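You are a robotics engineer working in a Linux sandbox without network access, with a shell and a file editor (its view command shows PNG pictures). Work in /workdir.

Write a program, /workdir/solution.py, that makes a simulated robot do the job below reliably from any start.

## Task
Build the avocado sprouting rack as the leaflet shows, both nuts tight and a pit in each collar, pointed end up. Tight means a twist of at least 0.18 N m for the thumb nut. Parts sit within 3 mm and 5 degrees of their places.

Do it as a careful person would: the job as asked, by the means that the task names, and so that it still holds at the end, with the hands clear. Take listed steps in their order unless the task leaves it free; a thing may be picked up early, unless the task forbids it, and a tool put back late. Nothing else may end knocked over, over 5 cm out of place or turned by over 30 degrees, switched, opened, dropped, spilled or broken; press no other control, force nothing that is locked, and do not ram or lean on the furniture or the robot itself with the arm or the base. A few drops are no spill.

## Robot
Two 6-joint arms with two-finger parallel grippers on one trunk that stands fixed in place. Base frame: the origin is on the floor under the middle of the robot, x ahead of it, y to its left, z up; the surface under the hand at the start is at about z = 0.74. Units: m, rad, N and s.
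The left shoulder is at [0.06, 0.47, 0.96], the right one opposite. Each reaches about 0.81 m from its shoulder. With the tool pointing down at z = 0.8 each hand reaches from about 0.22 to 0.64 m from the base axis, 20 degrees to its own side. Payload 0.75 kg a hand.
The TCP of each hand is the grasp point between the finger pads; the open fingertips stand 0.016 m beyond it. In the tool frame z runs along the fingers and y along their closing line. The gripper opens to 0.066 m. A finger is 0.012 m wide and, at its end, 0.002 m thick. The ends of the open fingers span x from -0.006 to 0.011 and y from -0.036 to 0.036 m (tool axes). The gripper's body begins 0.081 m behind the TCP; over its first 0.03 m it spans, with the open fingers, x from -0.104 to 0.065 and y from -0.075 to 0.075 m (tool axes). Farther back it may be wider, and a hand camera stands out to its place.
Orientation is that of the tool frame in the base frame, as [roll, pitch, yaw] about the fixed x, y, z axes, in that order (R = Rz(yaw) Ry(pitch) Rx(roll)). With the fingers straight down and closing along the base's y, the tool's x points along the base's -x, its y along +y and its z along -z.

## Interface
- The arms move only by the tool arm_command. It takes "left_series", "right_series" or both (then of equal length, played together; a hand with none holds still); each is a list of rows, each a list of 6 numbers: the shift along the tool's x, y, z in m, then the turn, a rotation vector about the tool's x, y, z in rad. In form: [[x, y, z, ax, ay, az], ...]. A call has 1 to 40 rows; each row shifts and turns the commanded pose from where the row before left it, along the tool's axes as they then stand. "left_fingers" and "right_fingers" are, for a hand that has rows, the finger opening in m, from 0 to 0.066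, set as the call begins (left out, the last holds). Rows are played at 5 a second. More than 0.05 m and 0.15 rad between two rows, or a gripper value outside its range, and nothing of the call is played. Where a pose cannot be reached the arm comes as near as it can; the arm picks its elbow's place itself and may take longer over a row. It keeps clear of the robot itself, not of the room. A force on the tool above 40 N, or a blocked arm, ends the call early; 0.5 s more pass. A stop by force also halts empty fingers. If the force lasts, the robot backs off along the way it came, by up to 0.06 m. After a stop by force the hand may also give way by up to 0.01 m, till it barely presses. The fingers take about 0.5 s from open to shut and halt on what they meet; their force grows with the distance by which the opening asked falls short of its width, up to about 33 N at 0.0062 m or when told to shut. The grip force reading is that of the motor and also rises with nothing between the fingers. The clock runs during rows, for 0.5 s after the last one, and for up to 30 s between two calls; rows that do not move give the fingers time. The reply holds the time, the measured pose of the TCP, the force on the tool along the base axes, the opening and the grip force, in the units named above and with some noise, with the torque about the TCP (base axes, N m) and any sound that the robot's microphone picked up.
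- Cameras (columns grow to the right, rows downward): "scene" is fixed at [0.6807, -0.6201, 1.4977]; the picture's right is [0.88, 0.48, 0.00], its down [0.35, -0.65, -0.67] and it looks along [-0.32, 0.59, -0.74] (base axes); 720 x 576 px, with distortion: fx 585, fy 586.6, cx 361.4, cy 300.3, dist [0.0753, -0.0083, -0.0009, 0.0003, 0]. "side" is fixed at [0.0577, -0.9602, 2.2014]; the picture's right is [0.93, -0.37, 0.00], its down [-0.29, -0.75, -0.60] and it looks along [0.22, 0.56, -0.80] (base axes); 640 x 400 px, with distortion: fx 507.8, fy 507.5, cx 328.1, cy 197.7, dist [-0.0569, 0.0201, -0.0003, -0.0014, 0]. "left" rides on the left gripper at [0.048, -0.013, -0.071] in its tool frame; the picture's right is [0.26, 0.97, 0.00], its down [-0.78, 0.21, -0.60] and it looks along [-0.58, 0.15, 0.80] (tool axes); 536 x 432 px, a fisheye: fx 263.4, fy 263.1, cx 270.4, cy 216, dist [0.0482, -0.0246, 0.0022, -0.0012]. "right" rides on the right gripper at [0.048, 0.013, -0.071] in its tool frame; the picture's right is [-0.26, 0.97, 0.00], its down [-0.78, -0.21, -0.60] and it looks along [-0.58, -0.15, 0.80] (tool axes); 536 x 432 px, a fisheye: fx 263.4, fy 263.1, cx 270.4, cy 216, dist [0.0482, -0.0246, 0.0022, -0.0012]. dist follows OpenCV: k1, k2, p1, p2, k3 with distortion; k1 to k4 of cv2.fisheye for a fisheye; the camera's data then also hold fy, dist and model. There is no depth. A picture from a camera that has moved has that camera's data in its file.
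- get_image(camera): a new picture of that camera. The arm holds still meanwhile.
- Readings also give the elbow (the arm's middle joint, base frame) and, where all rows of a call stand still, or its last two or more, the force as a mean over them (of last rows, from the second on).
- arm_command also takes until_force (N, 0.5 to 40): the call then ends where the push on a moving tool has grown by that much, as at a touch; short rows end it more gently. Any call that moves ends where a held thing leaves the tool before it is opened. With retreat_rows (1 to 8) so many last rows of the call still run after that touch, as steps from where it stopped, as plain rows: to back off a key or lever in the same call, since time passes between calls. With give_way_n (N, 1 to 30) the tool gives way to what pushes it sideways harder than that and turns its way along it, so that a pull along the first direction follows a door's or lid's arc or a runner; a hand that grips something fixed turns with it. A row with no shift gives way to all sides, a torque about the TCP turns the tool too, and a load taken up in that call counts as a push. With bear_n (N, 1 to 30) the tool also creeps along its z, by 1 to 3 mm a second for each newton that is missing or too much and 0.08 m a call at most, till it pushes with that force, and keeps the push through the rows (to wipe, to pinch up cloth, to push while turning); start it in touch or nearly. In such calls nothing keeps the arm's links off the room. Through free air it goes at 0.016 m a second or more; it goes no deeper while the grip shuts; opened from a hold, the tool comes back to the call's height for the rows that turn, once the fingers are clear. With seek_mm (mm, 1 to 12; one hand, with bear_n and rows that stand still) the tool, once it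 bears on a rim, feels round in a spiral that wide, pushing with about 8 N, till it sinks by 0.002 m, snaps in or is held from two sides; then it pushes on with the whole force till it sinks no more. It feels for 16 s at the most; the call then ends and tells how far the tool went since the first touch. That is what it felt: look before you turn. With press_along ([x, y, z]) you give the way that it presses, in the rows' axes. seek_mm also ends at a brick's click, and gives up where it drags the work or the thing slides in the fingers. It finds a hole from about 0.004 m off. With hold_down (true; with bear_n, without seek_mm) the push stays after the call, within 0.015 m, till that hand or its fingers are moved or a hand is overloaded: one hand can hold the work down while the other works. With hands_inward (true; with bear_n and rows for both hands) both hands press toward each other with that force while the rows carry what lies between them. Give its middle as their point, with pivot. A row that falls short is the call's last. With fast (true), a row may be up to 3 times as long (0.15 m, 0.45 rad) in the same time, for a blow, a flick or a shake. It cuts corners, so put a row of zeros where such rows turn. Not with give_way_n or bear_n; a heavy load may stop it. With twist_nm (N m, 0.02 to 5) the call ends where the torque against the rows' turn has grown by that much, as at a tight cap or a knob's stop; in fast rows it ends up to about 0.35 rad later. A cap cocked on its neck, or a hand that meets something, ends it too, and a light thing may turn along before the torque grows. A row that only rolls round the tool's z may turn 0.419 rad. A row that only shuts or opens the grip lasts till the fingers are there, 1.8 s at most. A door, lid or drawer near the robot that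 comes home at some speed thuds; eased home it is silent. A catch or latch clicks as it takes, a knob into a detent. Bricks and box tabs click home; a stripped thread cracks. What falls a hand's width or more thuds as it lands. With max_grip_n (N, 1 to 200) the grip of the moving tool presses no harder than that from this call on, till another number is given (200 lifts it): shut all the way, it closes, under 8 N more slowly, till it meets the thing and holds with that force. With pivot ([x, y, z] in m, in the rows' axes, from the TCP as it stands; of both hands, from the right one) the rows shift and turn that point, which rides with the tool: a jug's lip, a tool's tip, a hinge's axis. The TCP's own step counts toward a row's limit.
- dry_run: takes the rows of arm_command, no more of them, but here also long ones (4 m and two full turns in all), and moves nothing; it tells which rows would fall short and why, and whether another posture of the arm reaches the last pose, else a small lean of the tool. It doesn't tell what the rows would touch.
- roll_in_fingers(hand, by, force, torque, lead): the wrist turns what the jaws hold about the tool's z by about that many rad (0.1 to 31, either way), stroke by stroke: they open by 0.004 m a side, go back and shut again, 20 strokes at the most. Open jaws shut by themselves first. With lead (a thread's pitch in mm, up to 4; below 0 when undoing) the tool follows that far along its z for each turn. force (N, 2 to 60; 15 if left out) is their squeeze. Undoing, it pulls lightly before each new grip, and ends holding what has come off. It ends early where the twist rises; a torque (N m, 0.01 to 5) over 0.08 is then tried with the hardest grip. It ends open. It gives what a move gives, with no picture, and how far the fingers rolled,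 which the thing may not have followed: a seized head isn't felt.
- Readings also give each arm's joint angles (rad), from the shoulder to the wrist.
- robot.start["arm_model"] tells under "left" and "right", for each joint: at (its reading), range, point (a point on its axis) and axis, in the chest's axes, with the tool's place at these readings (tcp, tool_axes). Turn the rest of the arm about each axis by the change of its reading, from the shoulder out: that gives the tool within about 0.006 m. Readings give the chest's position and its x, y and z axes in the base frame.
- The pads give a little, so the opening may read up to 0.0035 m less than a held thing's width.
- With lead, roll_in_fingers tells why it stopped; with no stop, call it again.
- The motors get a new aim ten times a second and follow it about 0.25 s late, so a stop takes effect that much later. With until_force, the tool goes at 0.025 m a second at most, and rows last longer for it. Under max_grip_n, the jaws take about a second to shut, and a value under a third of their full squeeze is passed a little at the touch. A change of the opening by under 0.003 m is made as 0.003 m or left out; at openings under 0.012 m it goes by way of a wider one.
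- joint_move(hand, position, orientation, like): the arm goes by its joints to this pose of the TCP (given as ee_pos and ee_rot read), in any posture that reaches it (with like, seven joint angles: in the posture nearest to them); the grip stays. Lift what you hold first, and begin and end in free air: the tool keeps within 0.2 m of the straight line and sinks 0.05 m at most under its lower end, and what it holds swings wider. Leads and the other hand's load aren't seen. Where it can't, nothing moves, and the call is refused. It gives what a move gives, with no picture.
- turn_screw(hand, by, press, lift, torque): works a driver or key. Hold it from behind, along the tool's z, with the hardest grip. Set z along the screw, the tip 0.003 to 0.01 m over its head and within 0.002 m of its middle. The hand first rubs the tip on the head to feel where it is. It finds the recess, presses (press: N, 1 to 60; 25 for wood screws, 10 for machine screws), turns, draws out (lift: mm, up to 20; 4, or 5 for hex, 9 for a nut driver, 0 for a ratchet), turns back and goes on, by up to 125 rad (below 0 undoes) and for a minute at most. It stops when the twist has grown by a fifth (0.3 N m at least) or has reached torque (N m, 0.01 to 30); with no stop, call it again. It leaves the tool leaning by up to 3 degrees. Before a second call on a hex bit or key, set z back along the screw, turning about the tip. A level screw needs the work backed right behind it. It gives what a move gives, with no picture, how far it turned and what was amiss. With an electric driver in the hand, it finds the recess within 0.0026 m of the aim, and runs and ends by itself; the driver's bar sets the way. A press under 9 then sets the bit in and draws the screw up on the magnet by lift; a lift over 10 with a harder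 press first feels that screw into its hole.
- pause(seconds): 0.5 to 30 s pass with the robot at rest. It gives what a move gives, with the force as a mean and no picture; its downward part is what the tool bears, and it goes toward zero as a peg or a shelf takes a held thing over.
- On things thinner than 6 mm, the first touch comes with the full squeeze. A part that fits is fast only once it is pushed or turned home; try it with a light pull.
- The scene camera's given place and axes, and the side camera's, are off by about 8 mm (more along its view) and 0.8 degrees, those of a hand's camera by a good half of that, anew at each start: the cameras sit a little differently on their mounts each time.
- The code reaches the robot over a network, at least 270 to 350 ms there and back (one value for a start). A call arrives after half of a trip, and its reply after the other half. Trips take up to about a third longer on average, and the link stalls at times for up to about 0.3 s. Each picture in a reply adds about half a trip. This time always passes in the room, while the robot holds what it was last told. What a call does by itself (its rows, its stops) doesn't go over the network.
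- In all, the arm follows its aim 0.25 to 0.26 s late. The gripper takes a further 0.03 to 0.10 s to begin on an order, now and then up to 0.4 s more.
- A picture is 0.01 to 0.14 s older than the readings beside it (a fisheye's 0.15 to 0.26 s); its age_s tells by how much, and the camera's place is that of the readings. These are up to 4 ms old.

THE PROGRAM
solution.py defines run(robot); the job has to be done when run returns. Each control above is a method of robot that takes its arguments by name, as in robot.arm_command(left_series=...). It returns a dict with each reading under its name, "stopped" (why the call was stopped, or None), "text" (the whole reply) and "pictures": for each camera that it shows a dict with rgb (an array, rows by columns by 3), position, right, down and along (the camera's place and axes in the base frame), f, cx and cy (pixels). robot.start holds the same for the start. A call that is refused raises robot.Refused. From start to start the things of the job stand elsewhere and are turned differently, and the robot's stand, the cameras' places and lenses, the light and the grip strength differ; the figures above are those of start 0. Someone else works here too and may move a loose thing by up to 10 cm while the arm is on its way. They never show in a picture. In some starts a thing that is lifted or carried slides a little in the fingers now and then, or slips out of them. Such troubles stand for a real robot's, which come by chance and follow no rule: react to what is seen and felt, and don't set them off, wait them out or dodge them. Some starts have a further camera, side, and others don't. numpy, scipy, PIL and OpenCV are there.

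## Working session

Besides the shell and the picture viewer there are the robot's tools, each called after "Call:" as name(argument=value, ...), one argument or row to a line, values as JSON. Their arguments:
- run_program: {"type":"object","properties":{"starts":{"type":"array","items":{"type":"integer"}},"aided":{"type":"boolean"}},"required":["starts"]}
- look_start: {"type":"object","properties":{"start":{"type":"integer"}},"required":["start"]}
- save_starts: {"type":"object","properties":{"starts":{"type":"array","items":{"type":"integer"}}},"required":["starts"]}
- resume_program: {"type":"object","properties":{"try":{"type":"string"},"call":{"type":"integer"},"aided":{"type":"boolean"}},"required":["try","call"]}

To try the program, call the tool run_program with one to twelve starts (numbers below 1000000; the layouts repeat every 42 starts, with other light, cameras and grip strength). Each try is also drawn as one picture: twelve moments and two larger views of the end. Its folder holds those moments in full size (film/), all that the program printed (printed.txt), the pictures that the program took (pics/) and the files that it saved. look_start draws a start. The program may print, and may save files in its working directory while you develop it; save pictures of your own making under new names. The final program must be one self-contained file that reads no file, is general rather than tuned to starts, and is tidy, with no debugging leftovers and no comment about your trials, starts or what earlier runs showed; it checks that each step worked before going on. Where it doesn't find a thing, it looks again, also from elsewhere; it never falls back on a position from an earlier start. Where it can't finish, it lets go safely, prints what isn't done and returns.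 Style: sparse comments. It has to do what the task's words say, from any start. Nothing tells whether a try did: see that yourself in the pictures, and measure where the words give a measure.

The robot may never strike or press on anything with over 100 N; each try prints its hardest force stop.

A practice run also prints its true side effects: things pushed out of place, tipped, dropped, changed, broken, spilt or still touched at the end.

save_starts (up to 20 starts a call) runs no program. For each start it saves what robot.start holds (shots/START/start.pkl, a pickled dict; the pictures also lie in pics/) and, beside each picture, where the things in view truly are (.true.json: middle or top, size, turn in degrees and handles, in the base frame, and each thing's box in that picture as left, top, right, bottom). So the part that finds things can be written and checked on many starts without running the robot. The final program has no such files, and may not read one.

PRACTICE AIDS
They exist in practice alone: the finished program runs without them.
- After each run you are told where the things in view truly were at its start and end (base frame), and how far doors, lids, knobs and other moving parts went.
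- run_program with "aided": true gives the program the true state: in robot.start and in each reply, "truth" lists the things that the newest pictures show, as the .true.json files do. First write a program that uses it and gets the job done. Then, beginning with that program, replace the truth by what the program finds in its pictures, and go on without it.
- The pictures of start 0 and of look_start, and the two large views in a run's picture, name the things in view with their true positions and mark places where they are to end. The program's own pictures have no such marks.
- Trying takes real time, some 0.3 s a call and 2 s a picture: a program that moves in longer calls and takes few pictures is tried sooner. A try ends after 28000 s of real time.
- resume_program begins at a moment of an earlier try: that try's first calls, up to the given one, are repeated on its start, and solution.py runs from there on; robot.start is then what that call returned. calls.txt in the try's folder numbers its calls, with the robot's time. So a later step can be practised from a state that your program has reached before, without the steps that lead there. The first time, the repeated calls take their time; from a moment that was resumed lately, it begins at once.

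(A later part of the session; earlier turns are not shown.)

```bash
cd /workdir && cat src/j_plan.py
```

```text
# ---------------------------------------------------------------- planning

REACH = 0.595
PAD = np.array([3.2, 0, 10.7]) * MM
NEVER = 1e3
NUT_OPENING = 0.042

Grip = collections.namedtuple("Grip", "height force ways")
GRIPS = {POST: Grip(42, 200, 4), RAIL: Grip(9.5, 200, 1), NUT: Grip(15, 15, 24), VASE: Grip(96, 15, 24),
         COLLAR: Grip(17, 15, 24), PIT: Grip(22, 15, 24)}


def holds(shape):
    """Tool poses in a part's frame, one of each kind that its symmetry tells apart."""
    places = itertools.product((-146, -66, 0, 66, 146), (-90, 90)) if shape is RAIL else [(0, 0)]
    return [tool_pose(np.array([x, 0, GRIPS[shape].height]) * MM, heading * DEG, tilt * DEG) @ Pose(-PAD)
            for x, heading in places for tilt in (0, 10, 20, 25, 30, 35, 40, 45, 50)]


def span(shape, hold):
    """A part's width between the pads."""
    across = np.arange(-33, 33.1, 0.5) * MM
    distance = shape.distance(hold @ (PAD + across[:, None] * [0, 1, 0]), holes=shape is RAIL)
    return np.ptp(across[distance < max(distance.min(), 0) + 0.3 * MM])


def opening(width):
    return min(round(width / MM) + 16, 66) * MM


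def strain(hand, pose):
    """The cost of an arm's posture: stretched, near a joint's end, or with a straight wrist."""
    q = inverse(hand, pose)
    reach = norm(pose.p - pose.R[:, 2] * HAND - shoulder(hand))
    if q is None or reach > REACH:
        return NEVER
    room = min(*(q - Q_LOW), *(Q_HIGH - q))
    return NEVER if room < 0 else (max(reach - 0.56, 0) / 0.025) ** 2 + (max(0.4 - room, 0) / 0.23) ** 2 + 0.04 * q[5] ** 2


def forearm(hand, q):
    return Thing("arm", LIMB, Pose(chain(hand, q)[1][2], rot_z(q[0]) @ rot_y(q[1] + q[2])))


def within_reach(hand, pose):
    """The pose, drawn towards the shoulder as far as the arm's length asks."""
    wrist = pose.p - pose.R[:, 2] * HAND - shoulder(hand)
    beyond = norm(wrist[:2]) - np.sqrt(max((REACH + 2 * MM) ** 2 - wrist[2] ** 2, 0))
    return pose.shifted(-unit(wrist * [1, 1, 0]) * max(beyond, 0))


class Planner:
    def __init__(self, scene):
        self.scene = scene

    def best_turn(self, hand, thing, pose, hold, lift):
        """The cheapest of the turns about its axis with which a hold reaches a part at a pose, and its cost."""
        grip, width = GRIPS[thing.shape], span(thing.shape, hold)
        turns = [upright((0, 0, 0), a) for a in np.arange(grip.ways) * 2 * np.pi / grip.ways]
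        tools = [pose @ turned @ hold for turned in turns]
        costs = [max(strain(hand, tool), strain(hand, tool.shifted(UP * lift))) + ((np.pi - tool.lean) / 0.6) ** 2 for tool in tools]
        best, bulk = (NEVER, None), gripper(round(opening(width) / MM))
        for i in np.argsort(costs):
            if costs[i] >= best[0]:
                break
            gap = self.scene.clearance(tools[i] @ bulk.points, bulk.room, [thing])
            if gap > 1.2 * MM:
                best = min(best, (costs[i] + 3 * (max(0.012 - gap, 0) / 0.008) ** 2, turns[i]), key=lambda b: b[0])
        return best

    def taking(self, hand, thing, pose, hold):
        return self.best_turn(hand, thing, pose, hold, 0.025)

    def setting(self, hand, thing, seat, hold):
        cost, turned = self.best_turn(hand, thing, seat.pose, hold, seat.depth + 0.012)
        return cost + (norm(hold @ PAD * [1, 1, 0]) / 0.08) ** 2 * bool(seat.supports), turned

    def stops(self, thing, seat):
        """The seat itself, and places to set a part down on the way, each with the cost of the way on."""
        finals = [(self.setting(hand, thing, seat, hold)[0], hand, hold) for hand in SIDE for hold in holds(thing.shape)]
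        finals = sorted((f for f in finals if f[0] < NEVER), key=lambda f: f[0])[:4]
        stops = [(0, seat)]
        for spot in (Spot(Pose(place, seat.pose.R)) for place in self.scene.spots(thing)):
            costs = [cost + self.taking(hand, thing, spot.pose, hold)[0] for cost, hand, hold in finals]
            stops.append((4 + min(costs, default=NEVER), spot))
        return [stop for stop in stops if stop[0] < NEVER]

    def delivery(self, hand, thing, hold, stops, limit=NEVER):
        """The cost of the best stop for a part that is held so, the stop, and the part's turn there."""
        best = (limit, None, None)
        for onward, stop in sorted(stops, key=lambda s: s[0]):
            if onward < best[0]:
                cost, turned = self.setting(hand, thing, stop, hold)
                best = min(best, (cost + onward, stop, turned), key=lambda b: b[0])
        return best

    def pick(self, thing, stops):
        """The hand, and its pose in the part's frame, with which the way to the seat costs least."""
        best = (NEVER, None, None)
        for hand in SIDE:
            for hold in holds(thing.shape):
                cost, turned = self.taking(hand, thing, thing.pose, hold)
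                if cost < best[0]:
                    cost += self.delivery(hand, thing, hold, stops, best[0] - cost)[0] + 1e-6
                    best = min(best, (cost, hand, turned @ hold), key=lambda b: b[0])
        return best

    def stroke(self, nut):
        """The hand that can turn a nut farthest at a time, its hold, and the headings of one clockwise stroke."""
        best, bulk = (0, None), gripper(round(NUT_OPENING / MM))
        for hand, hold in itertools.product(SIDE, holds(NUT)):
            def free(heading):
                tool = upright(nut.pose.p, heading) @ hold
                return strain(hand, tool) < 2.5 and self.scene.clearance(tool @ bulk.points, bulk.room, [nut]) > 2 * MM

            ahead, steps = np.arctan2(*(nut.pose.p - shoulder(hand))[1::-1]), np.arange(0, 135, 5) * DEG
            headings = [*itertools.takewhile(free, ahead + steps)][::-1] + [*itertools.takewhile(free, ahead - steps)][1:]
            best = max(best, (len(headings) * hold.lean ** 3, hand, hold, headings), key=lambda b: b[0])
        if best[1] is None or len(best[3]) < 6:
            raise Failed("no hand can turn the nut")
        return best[1:]

    def route(self, arm, goal, others):
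        """Joint angles that lead out, up, across and in to a pose, and by how much they fall short of the room wanted."""
        points, room = arm.bulk()

        def gap(q):
            at = np.vstack([arm.errors.tool(q) @ points, forearm(arm.hand, q).pose @ LIMB.points[::5]])
            return self.scene.clearance(at, np.r_[room, np.zeros(len(at) - len(room))], [arm.held], others)

        @functools.cache
        def leg(pose, level, way):
            aside = (0 * UP, -0.08 * pose.R[:, 2], 0.12 * unit((shoulder(arm.hand) - pose.p) * [1, 1, 0]))[way]
            out = pose.shifted(aside)
            rise = max(self.scene.table + level - (out @ points)[:, 2].min(), 0)
            poses = [pose.shifted(aside * share) for share in np.linspace(0, 1, 5 * bool(way), endpoint=False)]
            poses += [out.shifted(UP * z) for z in np.linspace(0, rise, 1 + int(rise / 0.02 + 0.9))]
            path = [arm.errors.joints(within_reach(arm.hand, p), None) for p in poses]
            if any(q is None for q in path) or abs(np.diff(path, axis=0)).max(initial=0) > 1:
                return NEVER, path
            gaps = np.array([gap(q) for q in path])
            wanted = np.minimum(0.016, gaps[0] + 3 * MM * np.arange(len(path))) - 2 * MM
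            return (wanted - gaps).max() + (NEVER if gaps.min() < min(gaps[0] - MM, MM) else 0), path

        start, best = arm.pose, (0.012, None)
        near = norm(goal.p - start.p) < 0.03 and norm(goal.minus(start)[3:]) < 0.2
        ways = [(0, 0)] if arm.held else sorted(itertools.product(range(3), repeat=2), key=sum)
        for (out, into), level in itertools.product(ways, (0, 0.135, 0.16, 0.19, 0.22, 0.26, 0.1, 0.07)[0 if near else 1:]):
            (short, first), (shorter, last) = leg(start, level, out), leg(goal, level, into)
            if max(short, shorter) < best[0]:
                first = [arm.q] + first[1:]
                across = np.linspace(first[-1], last[-1], 2 + int(abs(first[-1] - last[-1]) @ [12, 9, 7, 4, 4, 4]))[1:-1]
                short = max(short, shorter, *((0.004 if near else 0.014) - gap(q) for q in across))
                best = min(best, (short, [*first[1:], *across, *last[::-1]]), key=lambda b: b[0])
                if short < best[0] + 1e-9: told = (level, out, into)  # dev
                if short < MM:
                    break
        if best[1] is None:
            raise NoWay(f"the {arm.hand} hand finds no free way")
        say(f'    route {arm.hand} level {told[0]} slack {-best[0] / MM:.0f} rows {len(best[1])} ways {told[1:]}')  # dev
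        return best

    def viewpoint(self, arm, points, subjects=(), others=(), eyes=(), slope=30):
        """The way to where a hand camera sees points from close by, and across the lines from other eyes."""
        mount, centre, options = arm.errors.mount, points.mean(0), []
        for dip, droop in itertools.product((15, 30, 45, 60), (-15, 0, 15)):
            level = tool_pose((0, 0, 0), 0, (54 - dip + droop) * DEG).R
            aim = np.arctan2(*(level @ mount.R[:, 2])[1::-1])
            for bearing, distance in itertools.product(np.arange(0, 360, 20) * DEG, (0.15, 0.18, 0.22, 0.28)):
                sight, R = rot_z(bearing) @ rot_y(dip * DEG)[:, 0], rot_z(bearing - aim) @ level
                pose = Pose(centre - distance * sight - R @ mount.p, R)
                alike = sum((sight @ unit(centre - eye)) ** 2 for eye in eyes)
                cost = strain(arm.hand, pose) + distance / 0.05 + ((dip - slope) / 20) ** 2 + abs(droop) / 40 + 4 * alike
                options.append((cost, pose))
        best, bulk = (NEVER, None), gripper(66)
        blocks = [thing for thing in self.scene.things if thing not in subjects] + list(others[:1])
        for cost, pose in sorted(options, key=lambda o: o[0]):
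            if cost >= best[0]:
                break
            if self.scene.clearance(pose @ bulk.points, bulk.room, also=others) > 0.018:
                cost += 10 * np.any([thing.hides(points, pose @ mount.p) for thing in blocks], 0).mean()
                if cost < best[0]:
                    with contextlib.suppress(NoWay):
                        short, path = self.route(arm, pose, others)
                        best = min(best, (cost + max(short - MM, 0) / MM, path), key=lambda b: b[0])
        if best[1] is None:
            raise NoWay(f"the {arm.hand} hand finds no place to look from")
        return best[1]
```

```bash
cd /workdir && cat src/k_job.py; cat dev/t_job.py dev/hooks.py dev/build.py dev/ed.py
```

```text
# ---------------------------------------------------------------- the job

# Tool poses (x, y towards the own side, z, heading, tilt) from which each hand surveys the table.
SURVEY = [(0.33, 0.17, 1.0, 0, 0), (0.33, 0.36, 0.98, 0, 0), (0.4, 0.42, 0.97, 50, 15), (0.52, 0.36, 0.98, -40, 10),
          (0.52, 0.25, 0.97, 10, 30), (0.4, 0.22, 0.96, 90, 0), (0.42, 0.1, 0.96, 120, 5), (0.45, 0.02, 0.95, 50, 35),
          (0.36, 0.0, 0.95, 10, 20), (0.34, 0.08, 0.95, -45, 0), (0.3, 0.2, 0.95, -90, 0), (0.3, 0.3, 0.95, -20, 25),
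          (0.3, 0.28, 1.05, 40, -20), (0.45, 0.33, 0.95, 150, 0), (0.4, 0.15, 0.94, 70, 40), (0.34, 0.33, 1.0, 30, 0)]
PITCH = 1 * MM
TIGHT = 0.28
TROUBLES = 6


def lookouts(hand, swing=0):
    return [within_reach(hand, tool_pose([x, -SIDE[hand] * y, z], SIDE[hand] * (heading + swing) * DEG, tilt * DEG))
            for x, y, z, heading, tilt in SURVEY]


def ring(pose, radius, z=0.0):
    a = np.arange(8) * np.pi / 4
    return pose @ np.c_[radius * np.cos(a), radius * np.sin(a), np.full(8, z)]


class Job:
    def __init__(self, robot):
        self.rig, self.scene = Rig(robot), Scene()
        self.arms, self.planner = self.rig.arms, Planner(self.scene)
        self.placed, self.tight, self.focus, self.troubles = {}, set(), None, 0

    def other(self, arm):
        return self.arms[OTHER[arm.hand]]

    def travel(self, arm, goal):
        arm.follow(self.planner.route(arm, goal, self.other(arm).limbs)[1], fingers=None if arm.held else OPEN)

    def park(self, arm):
        home = tool_pose([0.3, -0.38 * SIDE[arm.hand], 1.02], 0)
        if not arm.held and norm(home.minus(arm.pose)) > 0.03:
            self.travel(arm, home)

    def look(self, arm):
        return View(self.rig.picture(arm.hand), arm)

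    def tour(self, arm, poses):
        views = []
        self.park(self.other(arm))
        for pose in poses:
            with contextlib.suppress(NoWay):
                self.travel(arm, pose)
                views.append(self.look(arm))
        return views

    def survey(self):
        """Calibrates the arms and finds all parts, looking from other angles while some are missing."""
        views = []
        for arm in self.arms.values():
            arm.move(tool_pose([*arm.pose.p[:2], max(1.02, arm.pose.p[2])], 0))
        for swing in (0, -25, 25):
            views += [view for hand, arm in self.arms.items() for view in self.tour(arm, lookouts(hand, swing))]
            landmarks = Calibration(views, {hand: arm.errors for hand, arm in self.arms.items()}).points
            for hand, arm in self.arms.items():
                own = [view for view in views if view.hand == hand]
                arm.white = table_colour(own)
                for view in own:
                    view.white = arm.white
            self.scene.discover(views)
            if not self.scene.lost:
                return self.scene.map(views, landmarks)
        raise Failed(f"not found: {', '.join(thing.kind for thing in self.scene.lost)}")

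    def look_again(self):
        """Checks the parts round the place of a trouble, and searches ever farther for those that are gone."""
        def remoteness(option):
            offset = (option[1] @ option[0].errors.mount).inv @ self.focus
            return norm(offset) + 0.4 * norm(unit(offset) - unit(np.array([0, -0.3, 1])))

        scene, views, swing = self.scene, [], (int(self.troubles) % 3 - 1) * 20
        options = sorted(((arm, pose) for arm in self.arms.values() if not arm.held for pose in lookouts(arm.hand, swing)), key=remoteness)
        for batch in (options[:4], options[4:12], options[12:]):
            for arm in self.arms.values():
                poses = [pose for owner, pose in batch if owner is arm]
                views += self.tour(arm, poses) if poses else []
            scene.review(scene.of("base"), views)
            scene.discover(views)
            if scene.of("base"):
                held = [arm.held for arm in self.arms.values()]
                scene.review([t for t in scene.things if t.kind not in ("base", "holder") and t not in held and not scene.bears(t)], views)
                scene.discover(views)
                scene.discover(views, fallen=True)
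            if not scene.lost:
                break

    def measure(self, arm, seat, watcher=None):
        """Finds how the held part sits in the fingers and where its seat is."""
        views = [self.look(a) for a in (arm, watcher) if a]
        thing, tool, best = arm.held, arm.errors.tool(views[0].q), (0, None)
        thing.pose = tool @ arm.hold.inv
        if seat.supports:
            self.scene.align(views)
        for scale in (1, 2.5, 6):
            thing.pose = tool @ arm.hold.inv
            roots = {support: standing(support) for support in seat.supports}
            roots[thing] = spread([1.5 * scale, 0.6, 1.5 * scale], [0.8, 2 * scale, 0.8], tool.R, thing.pose.p - tool @ PAD)
            self.scene.fit(roots, views)
            if thing.present and thing.support > best[0] + 0.04:
                best = thing.support, thing.pose
            if best[0] > 0.56:
                break
        absent = [thing] * (best[1] is None) + [support for support in seat.supports if support.gone]
        if absent:
            raise Missing(absent[0])
        thing.pose, arm.hold = best[1], best[1].inv @ tool

    def spy(self, thing, root, views, supports=()):
        if supports or thing.seat:
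            self.scene.align(views)
        self.scene.fit({**{support: standing(support) for support in supports}, thing: root}, views)
        if not thing.present:
            raise Missing(thing)

    def grip(self, arm, thing, hold, force):
        arm.fingers(0, 6, max_grip_n=force)
        say('    shut', arm.width, arm.reading('grip_force'))  # dev
        if abs(arm.width - span(thing.shape, hold)) > 5 * MM:
            raise Missing(thing)

    def reach(self, arm, thing, hold):
        """Brings the open fingers down round a part."""
        self.focus, tool = thing.middle, thing.pose @ hold
        above = (thing.pose @ thing.shape.hull)[:, 2].max() + 0.022 - (tool @ TIP)[2]
        self.park(self.other(arm))
        self.travel(arm, within_reach(arm.hand, tool.shifted(UP * above)))
        self.spy(thing, standing(thing), [self.look(arm)])
        tool = thing.pose @ hold
        close = within_reach(arm.hand, tool.shifted(UP * (above - 0.015)))
        arm.move(close, 0.01, fingers=opening(span(thing.shape, hold)))
        arm.settle(close, 2 * MM, tries=3)
        arm.move(tool.shifted(UP * 2 * MM), 0.008)
        arm.settle(tool.shifted(UP * MM), 0.9 * MM, tries=5)

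    def pick(self, arm, thing, hold):
        self.reach(arm, thing, hold)
        self.grip(arm, thing, hold, GRIPS[thing.shape].force)
        off = (arm.pose.inv @ (thing.pose @ hold @ PAD))[1]
        arm.held, arm.hold, thing.seat = thing, thing.pose.inv @ arm.pose @ Pose([0, off, 0]), None
        self.lift(arm)

    def lift(self, arm):
        """Draws the held part straight up till it is free."""
        points, heights = arm.held.pose @ arm.held.shape.hull, np.arange(0.025, 0.11, 0.01)
        free = (z for z in heights if self.scene.clearance(points + UP * z, without=[arm.held]) > 4 * MM)
        arm.rise(next(free, heights[0]), 0.005)

    def deliver(self, arm, stops):
        thing = arm.held
        cost, seat, turned = self.planner.delivery(arm.hand, thing, arm.hold, stops)
        if seat is None:
            raise Failed(f"the {thing.kind} cannot be set down as it is held")
        say(f'  deliver {thing.kind} by {arm.hand} to', (seat.pose.p / MM).round(), f'cost {cost:.1f}')  # dev

        def goal(height):
            return (seat.pose @ turned @ arm.hold).shifted(UP * height)

        self.focus = seat.pose.p
        self.park(self.other(arm))
        self.travel(arm, within_reach(arm.hand, goal(max(seat.depth + 0.012, 0.036 * bool(seat.supports)))))
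        watcher = self.watch(arm, seat, goal) if seat.supports else None
        self.measure(arm, seat, watcher)
        self.insert(arm, seat, goal, watcher)
        self.release(arm)
        thing.pose = seat.pose @ turned
        root = spread([1.5, 1.5, 2], 3, lever=thing.pose.p - thing.middle)
        self.spy(thing, root, [self.look(a) for a in (arm, watcher) if a], seat.supports)
        off = thing.pose.minus(seat.pose @ turned)  # dev
        say('  placed off', (off[:3] / MM).round(1), (off[3:] / DEG).round(1))  # dev
        if seat.supports:
            off, lean = seat.miss(thing)
            if off > 3 * MM or lean > (10 if thing.shape is NUT else 4) * DEG:
                self.troubles += 0.5
                return print(f"The {thing.kind} sits {off / MM:.1f} mm and {lean / DEG:.1f} degrees off: setting it anew.")
            thing.seat = seat
            if thing.shape is not PIT:
                thing.pose = upright([*thing.middle[:2], seat.pose.p[2]], thing.pose.yaw)

    def watch(self, arm, seat, goal):
        """Brings the free hand to where it sees the part go in."""
        thing, watcher = arm.held, self.other(arm)
        others = [Thing("hand", gripper(66), goal(z)) for z in (seat.depth + 0.005, 0, 0.04, 0.08)] + arm.limbs
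        if thing.shape is RAIL:
            place = seat.pose @ Pose([-np.sign(arm.hold.p[0] + SIDE[arm.hand] * MM) * SOCKETS[1] * MM, 0, 0])
        else:
            place = seat.pose
        points = np.vstack([ring(place, min(thing.shape.box[1, 1], 0.02), seat.depth + z) for z in (2 * MM, 0.02)])
        eyes = [] if thing.shape is RAIL else [goal(seat.depth) @ arm.errors.mount.p]
        slope = 15 if thing.shape is PIT else 30
        watcher.follow(self.planner.viewpoint(watcher, points, [thing, *seat.supports], others, eyes, slope))
        return watcher

    def insert(self, arm, seat, goal, watcher):
        """Lowers the held part; where it catches, lifts it a little, looks, and aims anew."""
        thing, level = arm.held, seat.depth
        feet = np.array([[x * MM, 0, 0] for x in (SOCKETS if thing.shape is RAIL else [0])])
        for attempt in range(12):
            if seat.supports:
                arm.move(goal(level + 5 * MM), 0.005)
                arm.settle(goal(level + 5 * MM), 2 * seat.aim, arm.hold.inv @ feet, 3)
                self.measure(arm, seat, watcher)
            astray = rot_z(2.4 * attempt)[:, 0] * seat.aim * (attempt > 1)
            arm.settle(goal(level + 3 * MM).shifted(astray), seat.aim, arm.hold.inv @ feet)
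            self.sink(arm, goal(0).shifted(astray), level, seat.press)
            if not seat.supports:
                return
            self.measure(arm, seat, watcher)
            gap = (thing.pose @ feet)[:, 2].max() - seat.pose.p[2]
            say('    gap', ((thing.pose @ feet - seat.pose @ (feet * np.sign(thing.pose.R[:, 0] @ seat.pose.R[:, 0]))) / MM).round(1).ravel())  # dev
            if gap < np.clip(seat.depth / 3, 1.4 * MM, 2.5 * MM):
                return
            level = seat.depth if gap > seat.depth - 4 * MM else gap
        raise Failed(f"the {thing.kind} does not go in")

    def sink(self, arm, bottom, level, press):
        """Goes down by steps, till the part meets something."""
        calm = arm.reading("contact_force")[2]
        steps = sorted({h for h in (level - 5 * MM, level - 11 * MM, level - 17 * MM, min(level - 5 * MM, 6 * MM)) if h > 3 * MM})
        for height in steps[::-1] + [-press, -press - 2 * MM]:
            arm.move(bottom.shifted(UP * height), 0.003, free=False)
            left, push = arm.pose @ PAD - bottom @ PAD, arm.reading("contact_force")[2] - calm
            say(f'    sunk to {height / MM:.0f}:', (left / MM).round(1), round(push, 1), arm.reading('contact_force'))  # dev
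            if push > 5 or left[2] < 0.3 * MM:
                break
        arm.relax()

    def release(self, arm):
        thing, arm.held = arm.held, None
        arm.fingers(opening(arm.width))
        self.leave(arm, thing)

    def leave(self, arm, thing):
        arm.rise((thing.pose @ thing.shape.hull)[:, 2].max() + 0.01 - (arm.pose @ TIP)[2], 0.008)
        arm.rise(0.012, fingers=OPEN)

    def bring(self, name, seat):
        """Takes a part one leg of the way to its seat."""
        for arm in self.arms.values():
            if arm.held:
                thing = arm.held
                stops = self.planner.stops(thing, seat)[thing.kind != name[0]:]
                break
        else:
            loose = sorted((thing for thing in self.scene.of(name[0]) if not thing.seat), key=lambda t: norm(t.pose.p - seat.pose.p))
            for thing in loose:
                stops = self.planner.stops(thing, seat)
                cost, hand, hold = self.planner.pick(thing, stops)
                if hand:
                    break
            else:
                raise Failed(f"no hand can bring a {name[0]} to its place")
            say(f'pick {name[0]} by {hand} cost {cost:.1f} tilt {180 - hold.lean / DEG:.0f} heading {(thing.pose @ hold).yaw / DEG % 360 - 180:.0f}')  # dev
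            arm = self.arms[hand]
            self.pick(arm, thing, hold)
        self.deliver(arm, stops)
        if thing.seat:
            self.placed[name] = thing

    def tighten(self, nut):
        """Runs a nut down with a light grip that slips at the end, then twists it tight with a hard one."""
        hand, hold, headings = self.planner.stroke(nut)
        say(f'tighten by {hand} tilt {180 - hold.lean / DEG:.0f} arc {len(headings) * 5 - 5}')  # dev
        arm, arc = self.arms[hand], headings[0] - headings[-1]
        pace = 0.3 if hold.lean > 3.1 else 0.15

        def tools(first, last, step, sink=0.0):
            shares = np.linspace(0, 1, 2 + int(abs(last - first) / step))[1:]
            return [upright(nut.pose.p - UP * sink * share, first + (last - first) * share) @ hold for share in shares]

        nut.pose = upright(nut.pose.p, headings[0])
        self.reach(arm, nut, hold)
        post, height, snug, twist, unseen = nut.seat.supports[0], 93 * MM, False, TIGHT, 0
        for _ in range(int(12 * 2 * np.pi / arc) + 10):
            self.grip(arm, nut, hold, 200 if snug else GRIPS[NUT].force)
            angle, calm = min(arc, 0.8) if snug else arc, arm.reading("torque")[2]
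            path = tools(headings[0], headings[0] - angle, 0.03 if snug else pace, 0.6 * MM + PITCH * angle / (2 * np.pi))
            try:
                arm.trace(path, free=False, fast=not snug, twist_nm=twist if snug else 0.13)
                tight = snug and arm.reading("torque")[2] - calm > TIGHT
                twist, snug = max(twist - 0.02 * snug, 0.21), tight
            except Twisted:
                tight, snug = snug, True
            except Slipped:
                tight, snug, unseen = False, False, np.pi
            say('    stroke', snug, tight, arm.reading('torque'), arm.reading('contact_force'), ((arm.pose.inv @ (nut.pose @ hold @ PAD) - PAD) / MM).round(1))  # dev
            arm.fingers(NUT_OPENING)
            arm.rest()
            turned = wrap(headings[0] - arc / 2 - (arm.pose @ hold.inv).yaw) + arc / 2
            views = [self.look(arm)] if tight else []
            arm.trace(tools(headings[0] - turned, headings[0], pace), fast=True)
            height, unseen = max(height - PITCH * turned / (2 * np.pi), 87 * MM), unseen + turned
            nut.pose = nut.pose.shifted(UP * (post.pose.p[2] + height - nut.pose.p[2]))
            if snug or unseen > 3:
                self.spy(nut, spread([1, 1, 1 if tight else 0.03], 0.3), [self.look(arm)] + views)
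                unseen = 0
                say('    height', ((post.pose.inv @ nut.pose.p) / MM).round(1))  # dev
            if tight:
                break
            arm.settle(upright(nut.pose.p, headings[0]) @ hold, 1.5 * MM, PAD[None], 3)
        self.leave(arm, nut)
        if not tight:
            raise Failed("the nut does not get tight")
        self.tight.add(nut)

    def seats(self):
        """The leaflet's steps in their order; each seat is worked out when its turn has come."""
        base, placed = self.scene.of("base")[0], self.placed
        for x in SOCKETS:
            yield ("post", x), Seat(base, {base: (x, 0, 6.5)}, 15, 0.7)
        yield ("rail", 0), Seat(base, {placed["post", x]: (0, 0, 76.3) for x in SOCKETS}, 21, 0.8)
        rail = placed["rail", 0]
        for x in SOCKETS:
            yield ("nut", x), Seat(base, {placed["post", x]: (0, 0, 87 if placed.get(("nut", x)) in self.tight else 93)}, 4, 0.7)
        for x in SLOTS:
            way = np.sign(rail.pose.R[:, 0] @ base.pose.R[:, 0])
            yield ("vase", x), Seat(base, {base: (x, 0, 16), rail: (way * x, 0, -66.8)}, 77, 0.9)
        for x, colour in zip(SLOTS, COLLARS):
            yield (colour, x), Seat(base, {placed["vase", x]: (0, 0, 102)}, 8, 1)
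        for i in (1, 2, 0, 3):
            yield ("pit", SLOTS[i]), Seat(base, {placed[COLLARS[i], SLOTS[i]]: (0, 0, 7)}, 2, 0.6, 0.5)

    def advance(self):
        """Works on the first step that is not done; False where there is none."""
        checkpoint(self)  # dev
        for name, seat in self.seats():
            thing = self.placed.get(name)
            if not (thing and thing.seat):
                self.placed.pop(name, None)
                self.bring(name, seat)
                return True
            if thing.shape is NUT and thing not in self.tight:
                self.tighten(thing)
                return True
        return False

    def recover(self, trouble):
        if isinstance(trouble, Missing) and self.scene.is_loose(trouble.thing) and all(arm.held is not trouble.thing for arm in self.arms.values()):
            self.scene.lose(trouble.thing)
        for arm in self.arms.values():
            arm.rest()
            if arm.held and arm.width < 0.012:
                self.focus = np.r_[arm.held.middle[:2], self.scene.table]
                self.scene.lose(arm.held)
                arm.held = None
            if arm.held:
                self.lift(arm)
            elif arm.pose.p[2] < self.scene.table + 0.2:
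                arm.fingers(arm.width + 0.012 * (0.012 < arm.width and arm.reading("grip_force") > 5))
            arm.rise(max(self.scene.table + 0.2 - arm.pose.p[2], 0), 0.01)
        self.look_again()

    def build(self):
        if self.scene.bare is None:  # dev
            self.survey()
        trouble = None
        while self.troubles < TROUBLES:
            try:
                if trouble:
                    self.recover(trouble)
                    trouble = None
                if not self.advance():
                    return
            except Failed as failure:
                trouble, self.troubles = failure, self.troubles + 1
                print(f"Trouble: {trouble}.")
                say('TROUBLE', trouble)  # dev
        raise trouble or Failed('too many troubles')
def run(robot):
    job=begin(robot)
    try: job.build()
    except Exception: say(traceback.format_exc());print(traceback.format_exc()[-100:])
import pickle,os,time,sys,traceback
np.set_printoptions(precision=4,suppress=True,linewidth=200)
class DEV: out=None;robot=None;n=0;t0=time.time();last=None
def say(*a):
    if DEV.out: print(*a,file=DEV.out,flush=True)
class Recorder:
    def __init__(s,robot,n=0):
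        s._r=robot; s.start=robot.start; s.Refused=robot.Refused; s.n=n; s.f=open('calls.log','w')
    def __getattr__(s,n):
        def f(**k):
            r=getattr(s._r,n)(**k); s.n+=1
            if n!='get_image': print(s.n,n,{a:(len(b) if 'series' in a else b) for a,b in k.items()},'|',' '.join(l for l in r['text'].split('\n') if not l.startswith(('chest','left_elbow','right_elbow')) and 'allow a turn' not in l),file=s.f,flush=True)
            extra=[l for l in r['text'].split('\n') if n!='get_image' and not l.startswith(('chest','left_','right_','t:','stops so far')) and 'allow a turn' not in l]
            if r.get('stopped') or extra: say(f'   [#{s.n} {n}]',r.get('stopped'),extra)
            return r
        return f
def _names(): return {k:v for k,v in globals().items() if isinstance(v,Shape) or (isinstance(v,type) and v.__module__==Pose.__module__)}
class _P(pickle.Pickler):
    def persistent_id(s,o):
        if isinstance(o,Recorder): return 'robot'
        if isinstance(o,Gripper): return 'gripper'
        if isinstance(o,(Shape,type)):
            for k,v in _names().items():
                if v is o: return k
class _U(pickle.Unpickler):
    def persistent_load(s,k): return DEV.robot if k=='robot' else gripper(66) if k=='gripper' else globals()[k]
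def dump(o,path):
    with open(path,'wb') as f:_P(f).dump(o)
def undump(path): return _U(open(path,'rb')).load()
def checkpoint(job):
    if not DEV.robot: return
    os.makedirs('ck',exist_ok=True);dump(job,f'ck/{DEV.robot.n}.pkl');say(f'--- checkpoint {DEV.robot.n} t={job.rig.last["t"]} real={time.time()-DEV.t0:.0f}')
def overlay(v,things,others,size=400,gamma=.7,centre=None,radius=None):
    t=things[-1];c=t.middle if centre is None else centre;r=radius or norm(t.shape.box[1]-t.shape.box[0])/2+.008
    uv=v.project(c+r*np.r_[np.eye(3),-np.eye(3)])
    lo=np.maximum(uv.min(0),0);hi=np.minimum(uv.max(0),[536,432]);c=(lo+hi)/2;s=size/max((hi-lo).max(),20)
    A=np.float32([[s,0,size/2-s*c[0]],[0,s,size/2-s*c[1]]])
    im=cv2.warpAffine((255*(v.rgb/255)**gamma).astype(np.uint8),A,(size,size),flags=cv2.INTER_CUBIC)
    for t in things:
        o=t.outline(v,others)
        if len(o[0])==0: continue
        e=t.edges(v,o,3);off,st=e.nearest()
        for p,g in zip((e.at-c)*s+size/2,st*np.exp(-off**2)): cv2.circle(im,(int(round(p[0])),int(round(p[1]))),1,(0,255,0) if g>.4 else (255,0,60),-1)
    return im
def show(roots,before,views,things):
    if not DEV.robot: return
    n=DEV.robot.n;os.makedirs('ov',exist_ok=True)
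    r=lambda v:' '.join(f'{x:.1f}' for x in v)
    say(f'      fit#{n}',' | '.join(f'{t.kind} {t.support:.2f}/{t.seen}/{t.tint:.2f} [{r((t.middle-before[t]@t.shape.box.mean(0))/MM)}] [{r(t.pose.minus(before[t])[3:]/DEG)}]' for t in roots))
    cv2.imwrite(f'ov/{n}.jpg',np.hstack([overlay(v,list(roots),things) for v in views[:4]])[...,::-1])
    W=[copy.copy(v) for v in views]
    for v in W: v.rgb=v.rgb.astype(np.uint8)
    dump((roots,before,W,things),f'ov/{n}.pkl')
_send=Arm.send
def _logged(s,orders,*a,**k):
    q0,o0=s.q,s.order;r=_send(s,orders,*a,**k)
    if DEV.robot:
        with open('servo.log','a') as f: print(DEV.robot.n,int(s.hand=='left'),len(orders),int(s.held is not None),sys._getframe(1).f_code.co_name,*(f'{x:.5f}' for x in np.r_[q0,o0,orders[max(len(orders)-4,0)],s.order,s.q]),file=f)
    return r
Arm.send=_logged
def begin(robot):
    DEV.out=open('out.txt','w');DEV.t0=time.time()
    if robot.start['t']>0:
        tr,n=open('/workdir/dev/resume.txt').read().split();DEV.robot=Recorder(robot,int(n));job=undump(f'/workdir/runs/{tr}/ck/{n}.pkl');job.rig.last={**job.rig.last,**robot.start};job.__dict__={**dict(tight=set(),focus=None),**job.__dict__,'troubles':0};job.scene.__dict__.setdefault('lost',[])
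    else: DEV.robot=Recorder(robot);job=Job(DEV.robot)
    return job
"""build.py [devfile]: src/*.py + dev/hooks.py + tail -> solution.py; `build.py final` strips the dev lines"""
import glob,sys
s=''.join(open(f).read() for f in sorted(glob.glob('/workdir/src/*.py'))).rstrip()+'\n'
hooks=open('/workdir/dev/hooks.py').read()
open('/workdir/dev/sol.py','w').write(s+'\n\n'+hooks)
if sys.argv[1:]==['final']: s=''.join(l for l in s.splitlines(True) if not l.rstrip().endswith('# dev'))
else: s+='\n\n'+hooks+''.join('\n\n'+open(f).read() for f in (sys.argv[1:] or ['/workdir/dev/t_job.py']))
open('/workdir/solution.py','w').write(s)
def sub(p,old,new,n=1):
    s=open(p).read();assert s.count(old)>=1,(p,old);assert n!=1 or s.count(old)==1,(p,old,s.count(old));open(p,'w').write(s.replace(old,new))
def between(p,a,b,new):
    s=open(p).read();i=s.index(a);j=s.index(b,i) if b else len(s);open(p,'w').write(s[:i]+new+s[j:])
```

View /workdir/start0/pics/000_scene.png

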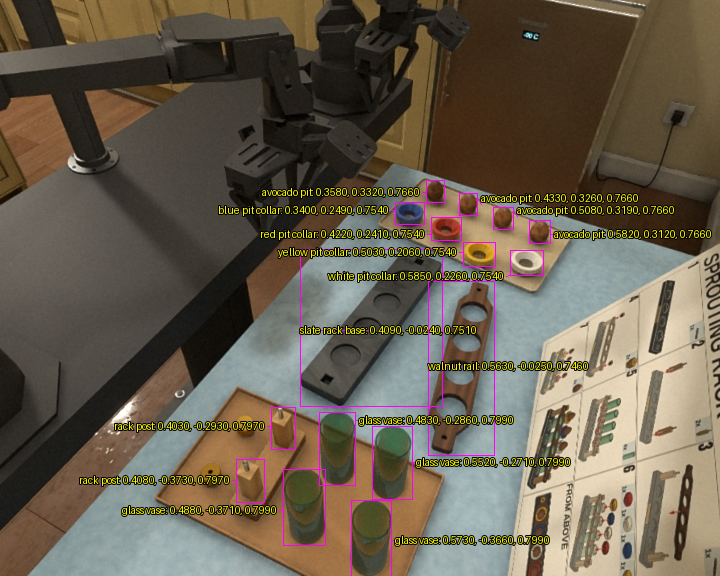

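```bash
cd /workdir && ls runs | tail -30; du -sh runs; df -h /workdir | tail -1; ls dev; cat dev/z2.py dev/z3.py dev/pv.py dev/ov.py dev/brief.sh; ls runs/029_start3; cat shots/0/pics/*scene*.true.json | head -c 2500
```

```text
002_start1
003_start0
004_start0
005_start1
005_start15
005_start5
005_start8
027_start1
027_start2
028_start3
028_start4
028_start5
028_start6
028_start8
028_start9
029_start0
029_start1
029_start10
029_start11
029_start2
029_start3
029_start4
029_start5
029_start6
029_start7
029_start8
029_start9
6.0G	runs
/dev/vda        252G  7.8G   74G  10% /
__pycache__
brief.sh
build.py
c2.py
cache.py
colstat.py
d1.py
d2.py
d3.py
d4.py
ed.py
fake.py
fingerfit.py
fingerfit2.py
fitstat.py
hooks.py
kinfit.py
label.py
lib0.py
m1.py
measure.py
offl.py
ov.py
plot.py
pv.py
rec.py
resume.txt
servoid.py
servoid2.py
sfm.py
sol.py
t_common.py
t_id.py
t_job.py
t_show.py
t_survey.py
t_wrist.py
t_x.py
tn.py
util.py
x.py
z1.py
z2.py
z3.py
z4.py
from offl import *
import sol,glob,os
def loadfit(run,n):
    roots,before,W,things=undump(f'/workdir/runs/{run}/ov/{n}.pkl')
    for v in W: v.rgb=v.rgb.astype(np.float32)
    return roots,before,W,things
if __name__=='__main__':
  for run in sys.argv[1:]:
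    for n in sorted(int(os.path.basename(f)[:-4]) for f in glob.glob(f'/workdir/runs/{run}/ov/*.pkl')):
        roots,before,W,things=loadfit(run,n)
        if len(W)!=2 or W[0].hand==W[1].hand: continue
        job=undump(sorted(glob.glob(f'/workdir/runs/{run}/ck/*.pkl'))[0])
        t=list(roots)[-1];out=[]
        big=[x for x in things if x.kind=='base' or x.kind=='rail' and x.seat]
        for v in W:
            v.pose=job.arms[v.hand].errors.camera(v.q)
        keep={x:x.pose for x in big}
        for v in W:
            for x in big:
                x.pose=keep[x];root=spread(3,.4);search(x,[v],root,things);refine({x:root},[v],things)
                c=keep[x].inv@t.pose.p
                out.append(f'{x.kind[0]} {x.support:.2f}/{x.seen:3d} '+' '.join(f'{a:4.1f}' for a in (x.pose@c-t.pose.p)/MM));x.pose=keep[x]
        print(n,t.kind,' | '.join(out))
from z2 import *
run=sys.argv[1];T=[]
for n in sys.argv[2:]:
    roots,before,W,things=loadfit(run,n)
    job=undump(sorted(glob.glob(f'/workdir/runs/{run}/ck/*.pkl'))[0]);S=job.scene;S.things=things
    for v in W: v.pose=job.arms[v.hand].errors.camera(v.q)
    for t in roots: t.pose=before[t]
    for t in things:
        if t.seat and t.kind!='nut': t.pose=upright([*t.pose.p[:2],t.seat.pose.p[2]],t.pose.yaw)
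    sol.DEV.out=sys.stdout
    S.align(W);t=list(roots)[-1];tool=job.arms[W[0].hand].errors.tool(W[0].q)
    R={s:standing(s) for s in roots};R[t]=spread([1.5,.6,1.5],[.8,2,.8],tool.R,t.pose.p-tool@PAD)
    def show(roots,before,views,things): T.extend(overlay(v,list(roots),things) for v in views)
    sol.show=show
    b={x:x.pose for x in R};S.fit(R,W)
    print(n,[(x.kind,round(x.support,2),x.seen,((x.middle-b[x]@x.shape.box.mean(0))/MM).round(1),(x.pose.minus(b[x])[3:]/DEG).round(1)) for x in R])
    if t.kind=='nut': print('   rel',(t.pose.p-list(R)[0].pose@[0,0,.093])/MM)
T+=[0*T[0]]*(-len(T)%4)
cv2.imwrite('/workdir/tmp/a.png',np.vstack([np.hstack(T[i:i+4]) for i in range(0,len(T),4)])[...,::-1])
"""views of a run from its pics folder"""
from offl import *
import sol,glob,json,os
def ck(run,n=None):
    fs=sorted(glob.glob(f'/workdir/runs/{run}/ck/*.pkl'),key=lambda f:int(os.path.basename(f)[:-4]))
    return undump([f for f in fs if n is None or int(os.path.basename(f)[:-4])<=n][-1])
def views(run,a,b,job,width=.066):
    d=f'/workdir/runs/{run}'
    calls=[int(l.split()[0]) for l in open(d+'/calls.txt') if 'get_image' in l]
    files=sorted((f for f in glob.glob(d+'/pics/*.png') if not os.path.basename(f).startswith('000_')),key=lambda f:int(os.path.basename(f).split('_')[0]))
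    assert len(calls)==len(files),(len(calls),len(files))
    V=[]
    for n,f in zip(calls,files):
        if a<=n<=b:
            hand=f[:-4].split('_')[-1]
            if hand not in SIDE: continue
            p=json.load(open(f[:-4]+'.json'));p['rgb']=cv2.imread(f)[...,::-1];arm=job.arms[hand]
            job.rig.last[hand+'_grip_width']=width
            v=View(p,arm);v.q=inverse(hand,camera_reading(p)@arm.errors.nominal_mount.inv);v.pose=arm.errors.camera(v.q);v.n=n
            v.blocked=Thing('hand',gripper(66),Pose([0,0,5]));V.append(v)
    return V
"""ov.py run n1 n2 ... -> tmp/a.png"""
import sys,glob,cv2,numpy as np
d=glob.glob(f'/workdir/runs/{sys.argv[1]}*')[0];T=[]
for n in sys.argv[2:]:
    im=cv2.imread(f'{d}/ov/{n}.jpg')
    for k in range(im.shape[1]//400): t=im[:,400*k:400*k+400].copy();cv2.putText(t,n,(4,18),0,.6,(0,255,255),2);T.append(t)
c=min(4,len(T));T+=[0*T[0]]*(-len(T)%c)
cv2.imwrite('/workdir/tmp/a.png',np.vstack([np.hstack(T[i:i+c]) for i in range(0,len(T),c)]))
#!/bin/bash
# brief.sh run [from] [to]
awk -v a=${2:-0} -v b=${3:-99999} '/--- checkpoint/{on=($3>=a && $3<b)} on' /workdir/runs/$1*/out.txt | grep -v "settled\|route\|align\|^  File\|^    [~^]\|shut" | cut -c1-${W:-190}
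calls.log
calls.txt
ck
film
film.png
out.txt
ov
pics
printed.txt
servo.log
solution.py
{"time_s": 0.0, "things": [{"name": "slate rack base", "centre": [0.409, -0.024, 0.751], "size": [0.345, 0.078, 0.022], "yaw": -93.0, "tilt": 0, "foot_top_z": [0.74, 0.762], "box": [300, 249, 442, 406]}, {"name": "walnut rail", "centre": [0.563, -0.025, 0.746], "size": [0.34, 0.06, 0.012], "yaw": -79.0, "tilt": 0, "foot_top_z": [0.74, 0.752], "box": [428, 281, 494, 455]}, {"name": "rack post", "centre": [0.403, -0.293, 0.797], "size": [0.02, 0.02, 0.097], "yaw": -87.0, "tilt": 0, "foot_top_z": [0.749, 0.846], "box": [271, 407, 295, 449]}, {"name": "rack post", "centre": [0.408, -0.373, 0.797], "size": [0.02, 0.02, 0.097], "yaw": -87.0, "tilt": 0, "foot_top_z": [0.749, 0.846], "box": [236, 459, 264, 502]}, {"name": "glass vase", "centre": [0.483, -0.286, 0.799], "size": [0.044, 0.044, 0.11], "yaw": 3.0, "tilt": 0, "foot_top_z": [0.744, 0.854], "box": [319, 412, 355, 485]}, {"name": "yellow pit collar", "centre": [0.503, 0.206, 0.754], "size": [0.056, 0.056, 0.02], "yaw": 115.0, "tilt": 0, "foot_top_z": [0.744, 0.764], "box": [463, 242, 495, 266]}, {"name": "avocado pit", "centre": [0.358, 0.332, 0.766], "size": [0.036, 0.036, 0.045], "yaw": -5.0, "tilt": 0, "foot_top_z": [0.744, 0.789], "box": [426, 180, 444, 202]}, {"name": "glass vase", "centre": [0.488, -0.371, 0.799], "size": [0.044, 0.044, 0.11], "yaw": 3.0, "tilt": 0, "foot_top_z": [0.744, 0.854], "box": [283, 469, 325, 545]}, {"name": "blue pit collar", "centre": [0.34, 0.249, 0.754], "size": [0.056, 0.056, 0.02], "yaw": -5.0, "tilt": 0, "foot_top_z": [0.744, 0.764], "box": [395, 202, 424, 224]}, {"name": "avocado pit", "centre": [0.433, 0.326, 0.766], "size": [0.036, 0.036, 0.045], "yaw": -5.0, "tilt": 0, "foot_top_z": [0.744, 0.789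], "box": [459, 193, 477, 215]}, {"name": "glass vase", "centre": [0.552, -0.271, 0.799], "size": [0.044, 0.044, 0.11], "yaw": -86.0, "tilt": 0, "foot_top_z": [0.744, 0.854], "box": [372, 426, 412, 499]}, {"name": "white pit collar", "centre": [0.585, 0.226, 0.754], "size": [0.056, 0.056, 0.02], "yaw": -5.0, "tilt": 0, "foot_top_z": [0.744, 0.764], "box": [510, 250, 543, 275]}, {"name": "avocado pit", "centre": [0.508, 0.319, 0.766], "size": [0.036, 0.036, 0.045], "yaw": -5.0, "tilt": 0, "foot_top_z": [0.744, 0.789], "box": [493, 207, 513, 229]}, {"name": "glass vase", "centre": [0.573, -0.366, 0.799], "size": [0.044, 0.044, 0.11], "yaw": 3.0, "tilt": 0, "foot_top_z": [0.744, 0.854], "box": [351, 500, 391, 576]}, {"name": "red pit collar", "centre": [0.422, 0.241, 0.754],
```

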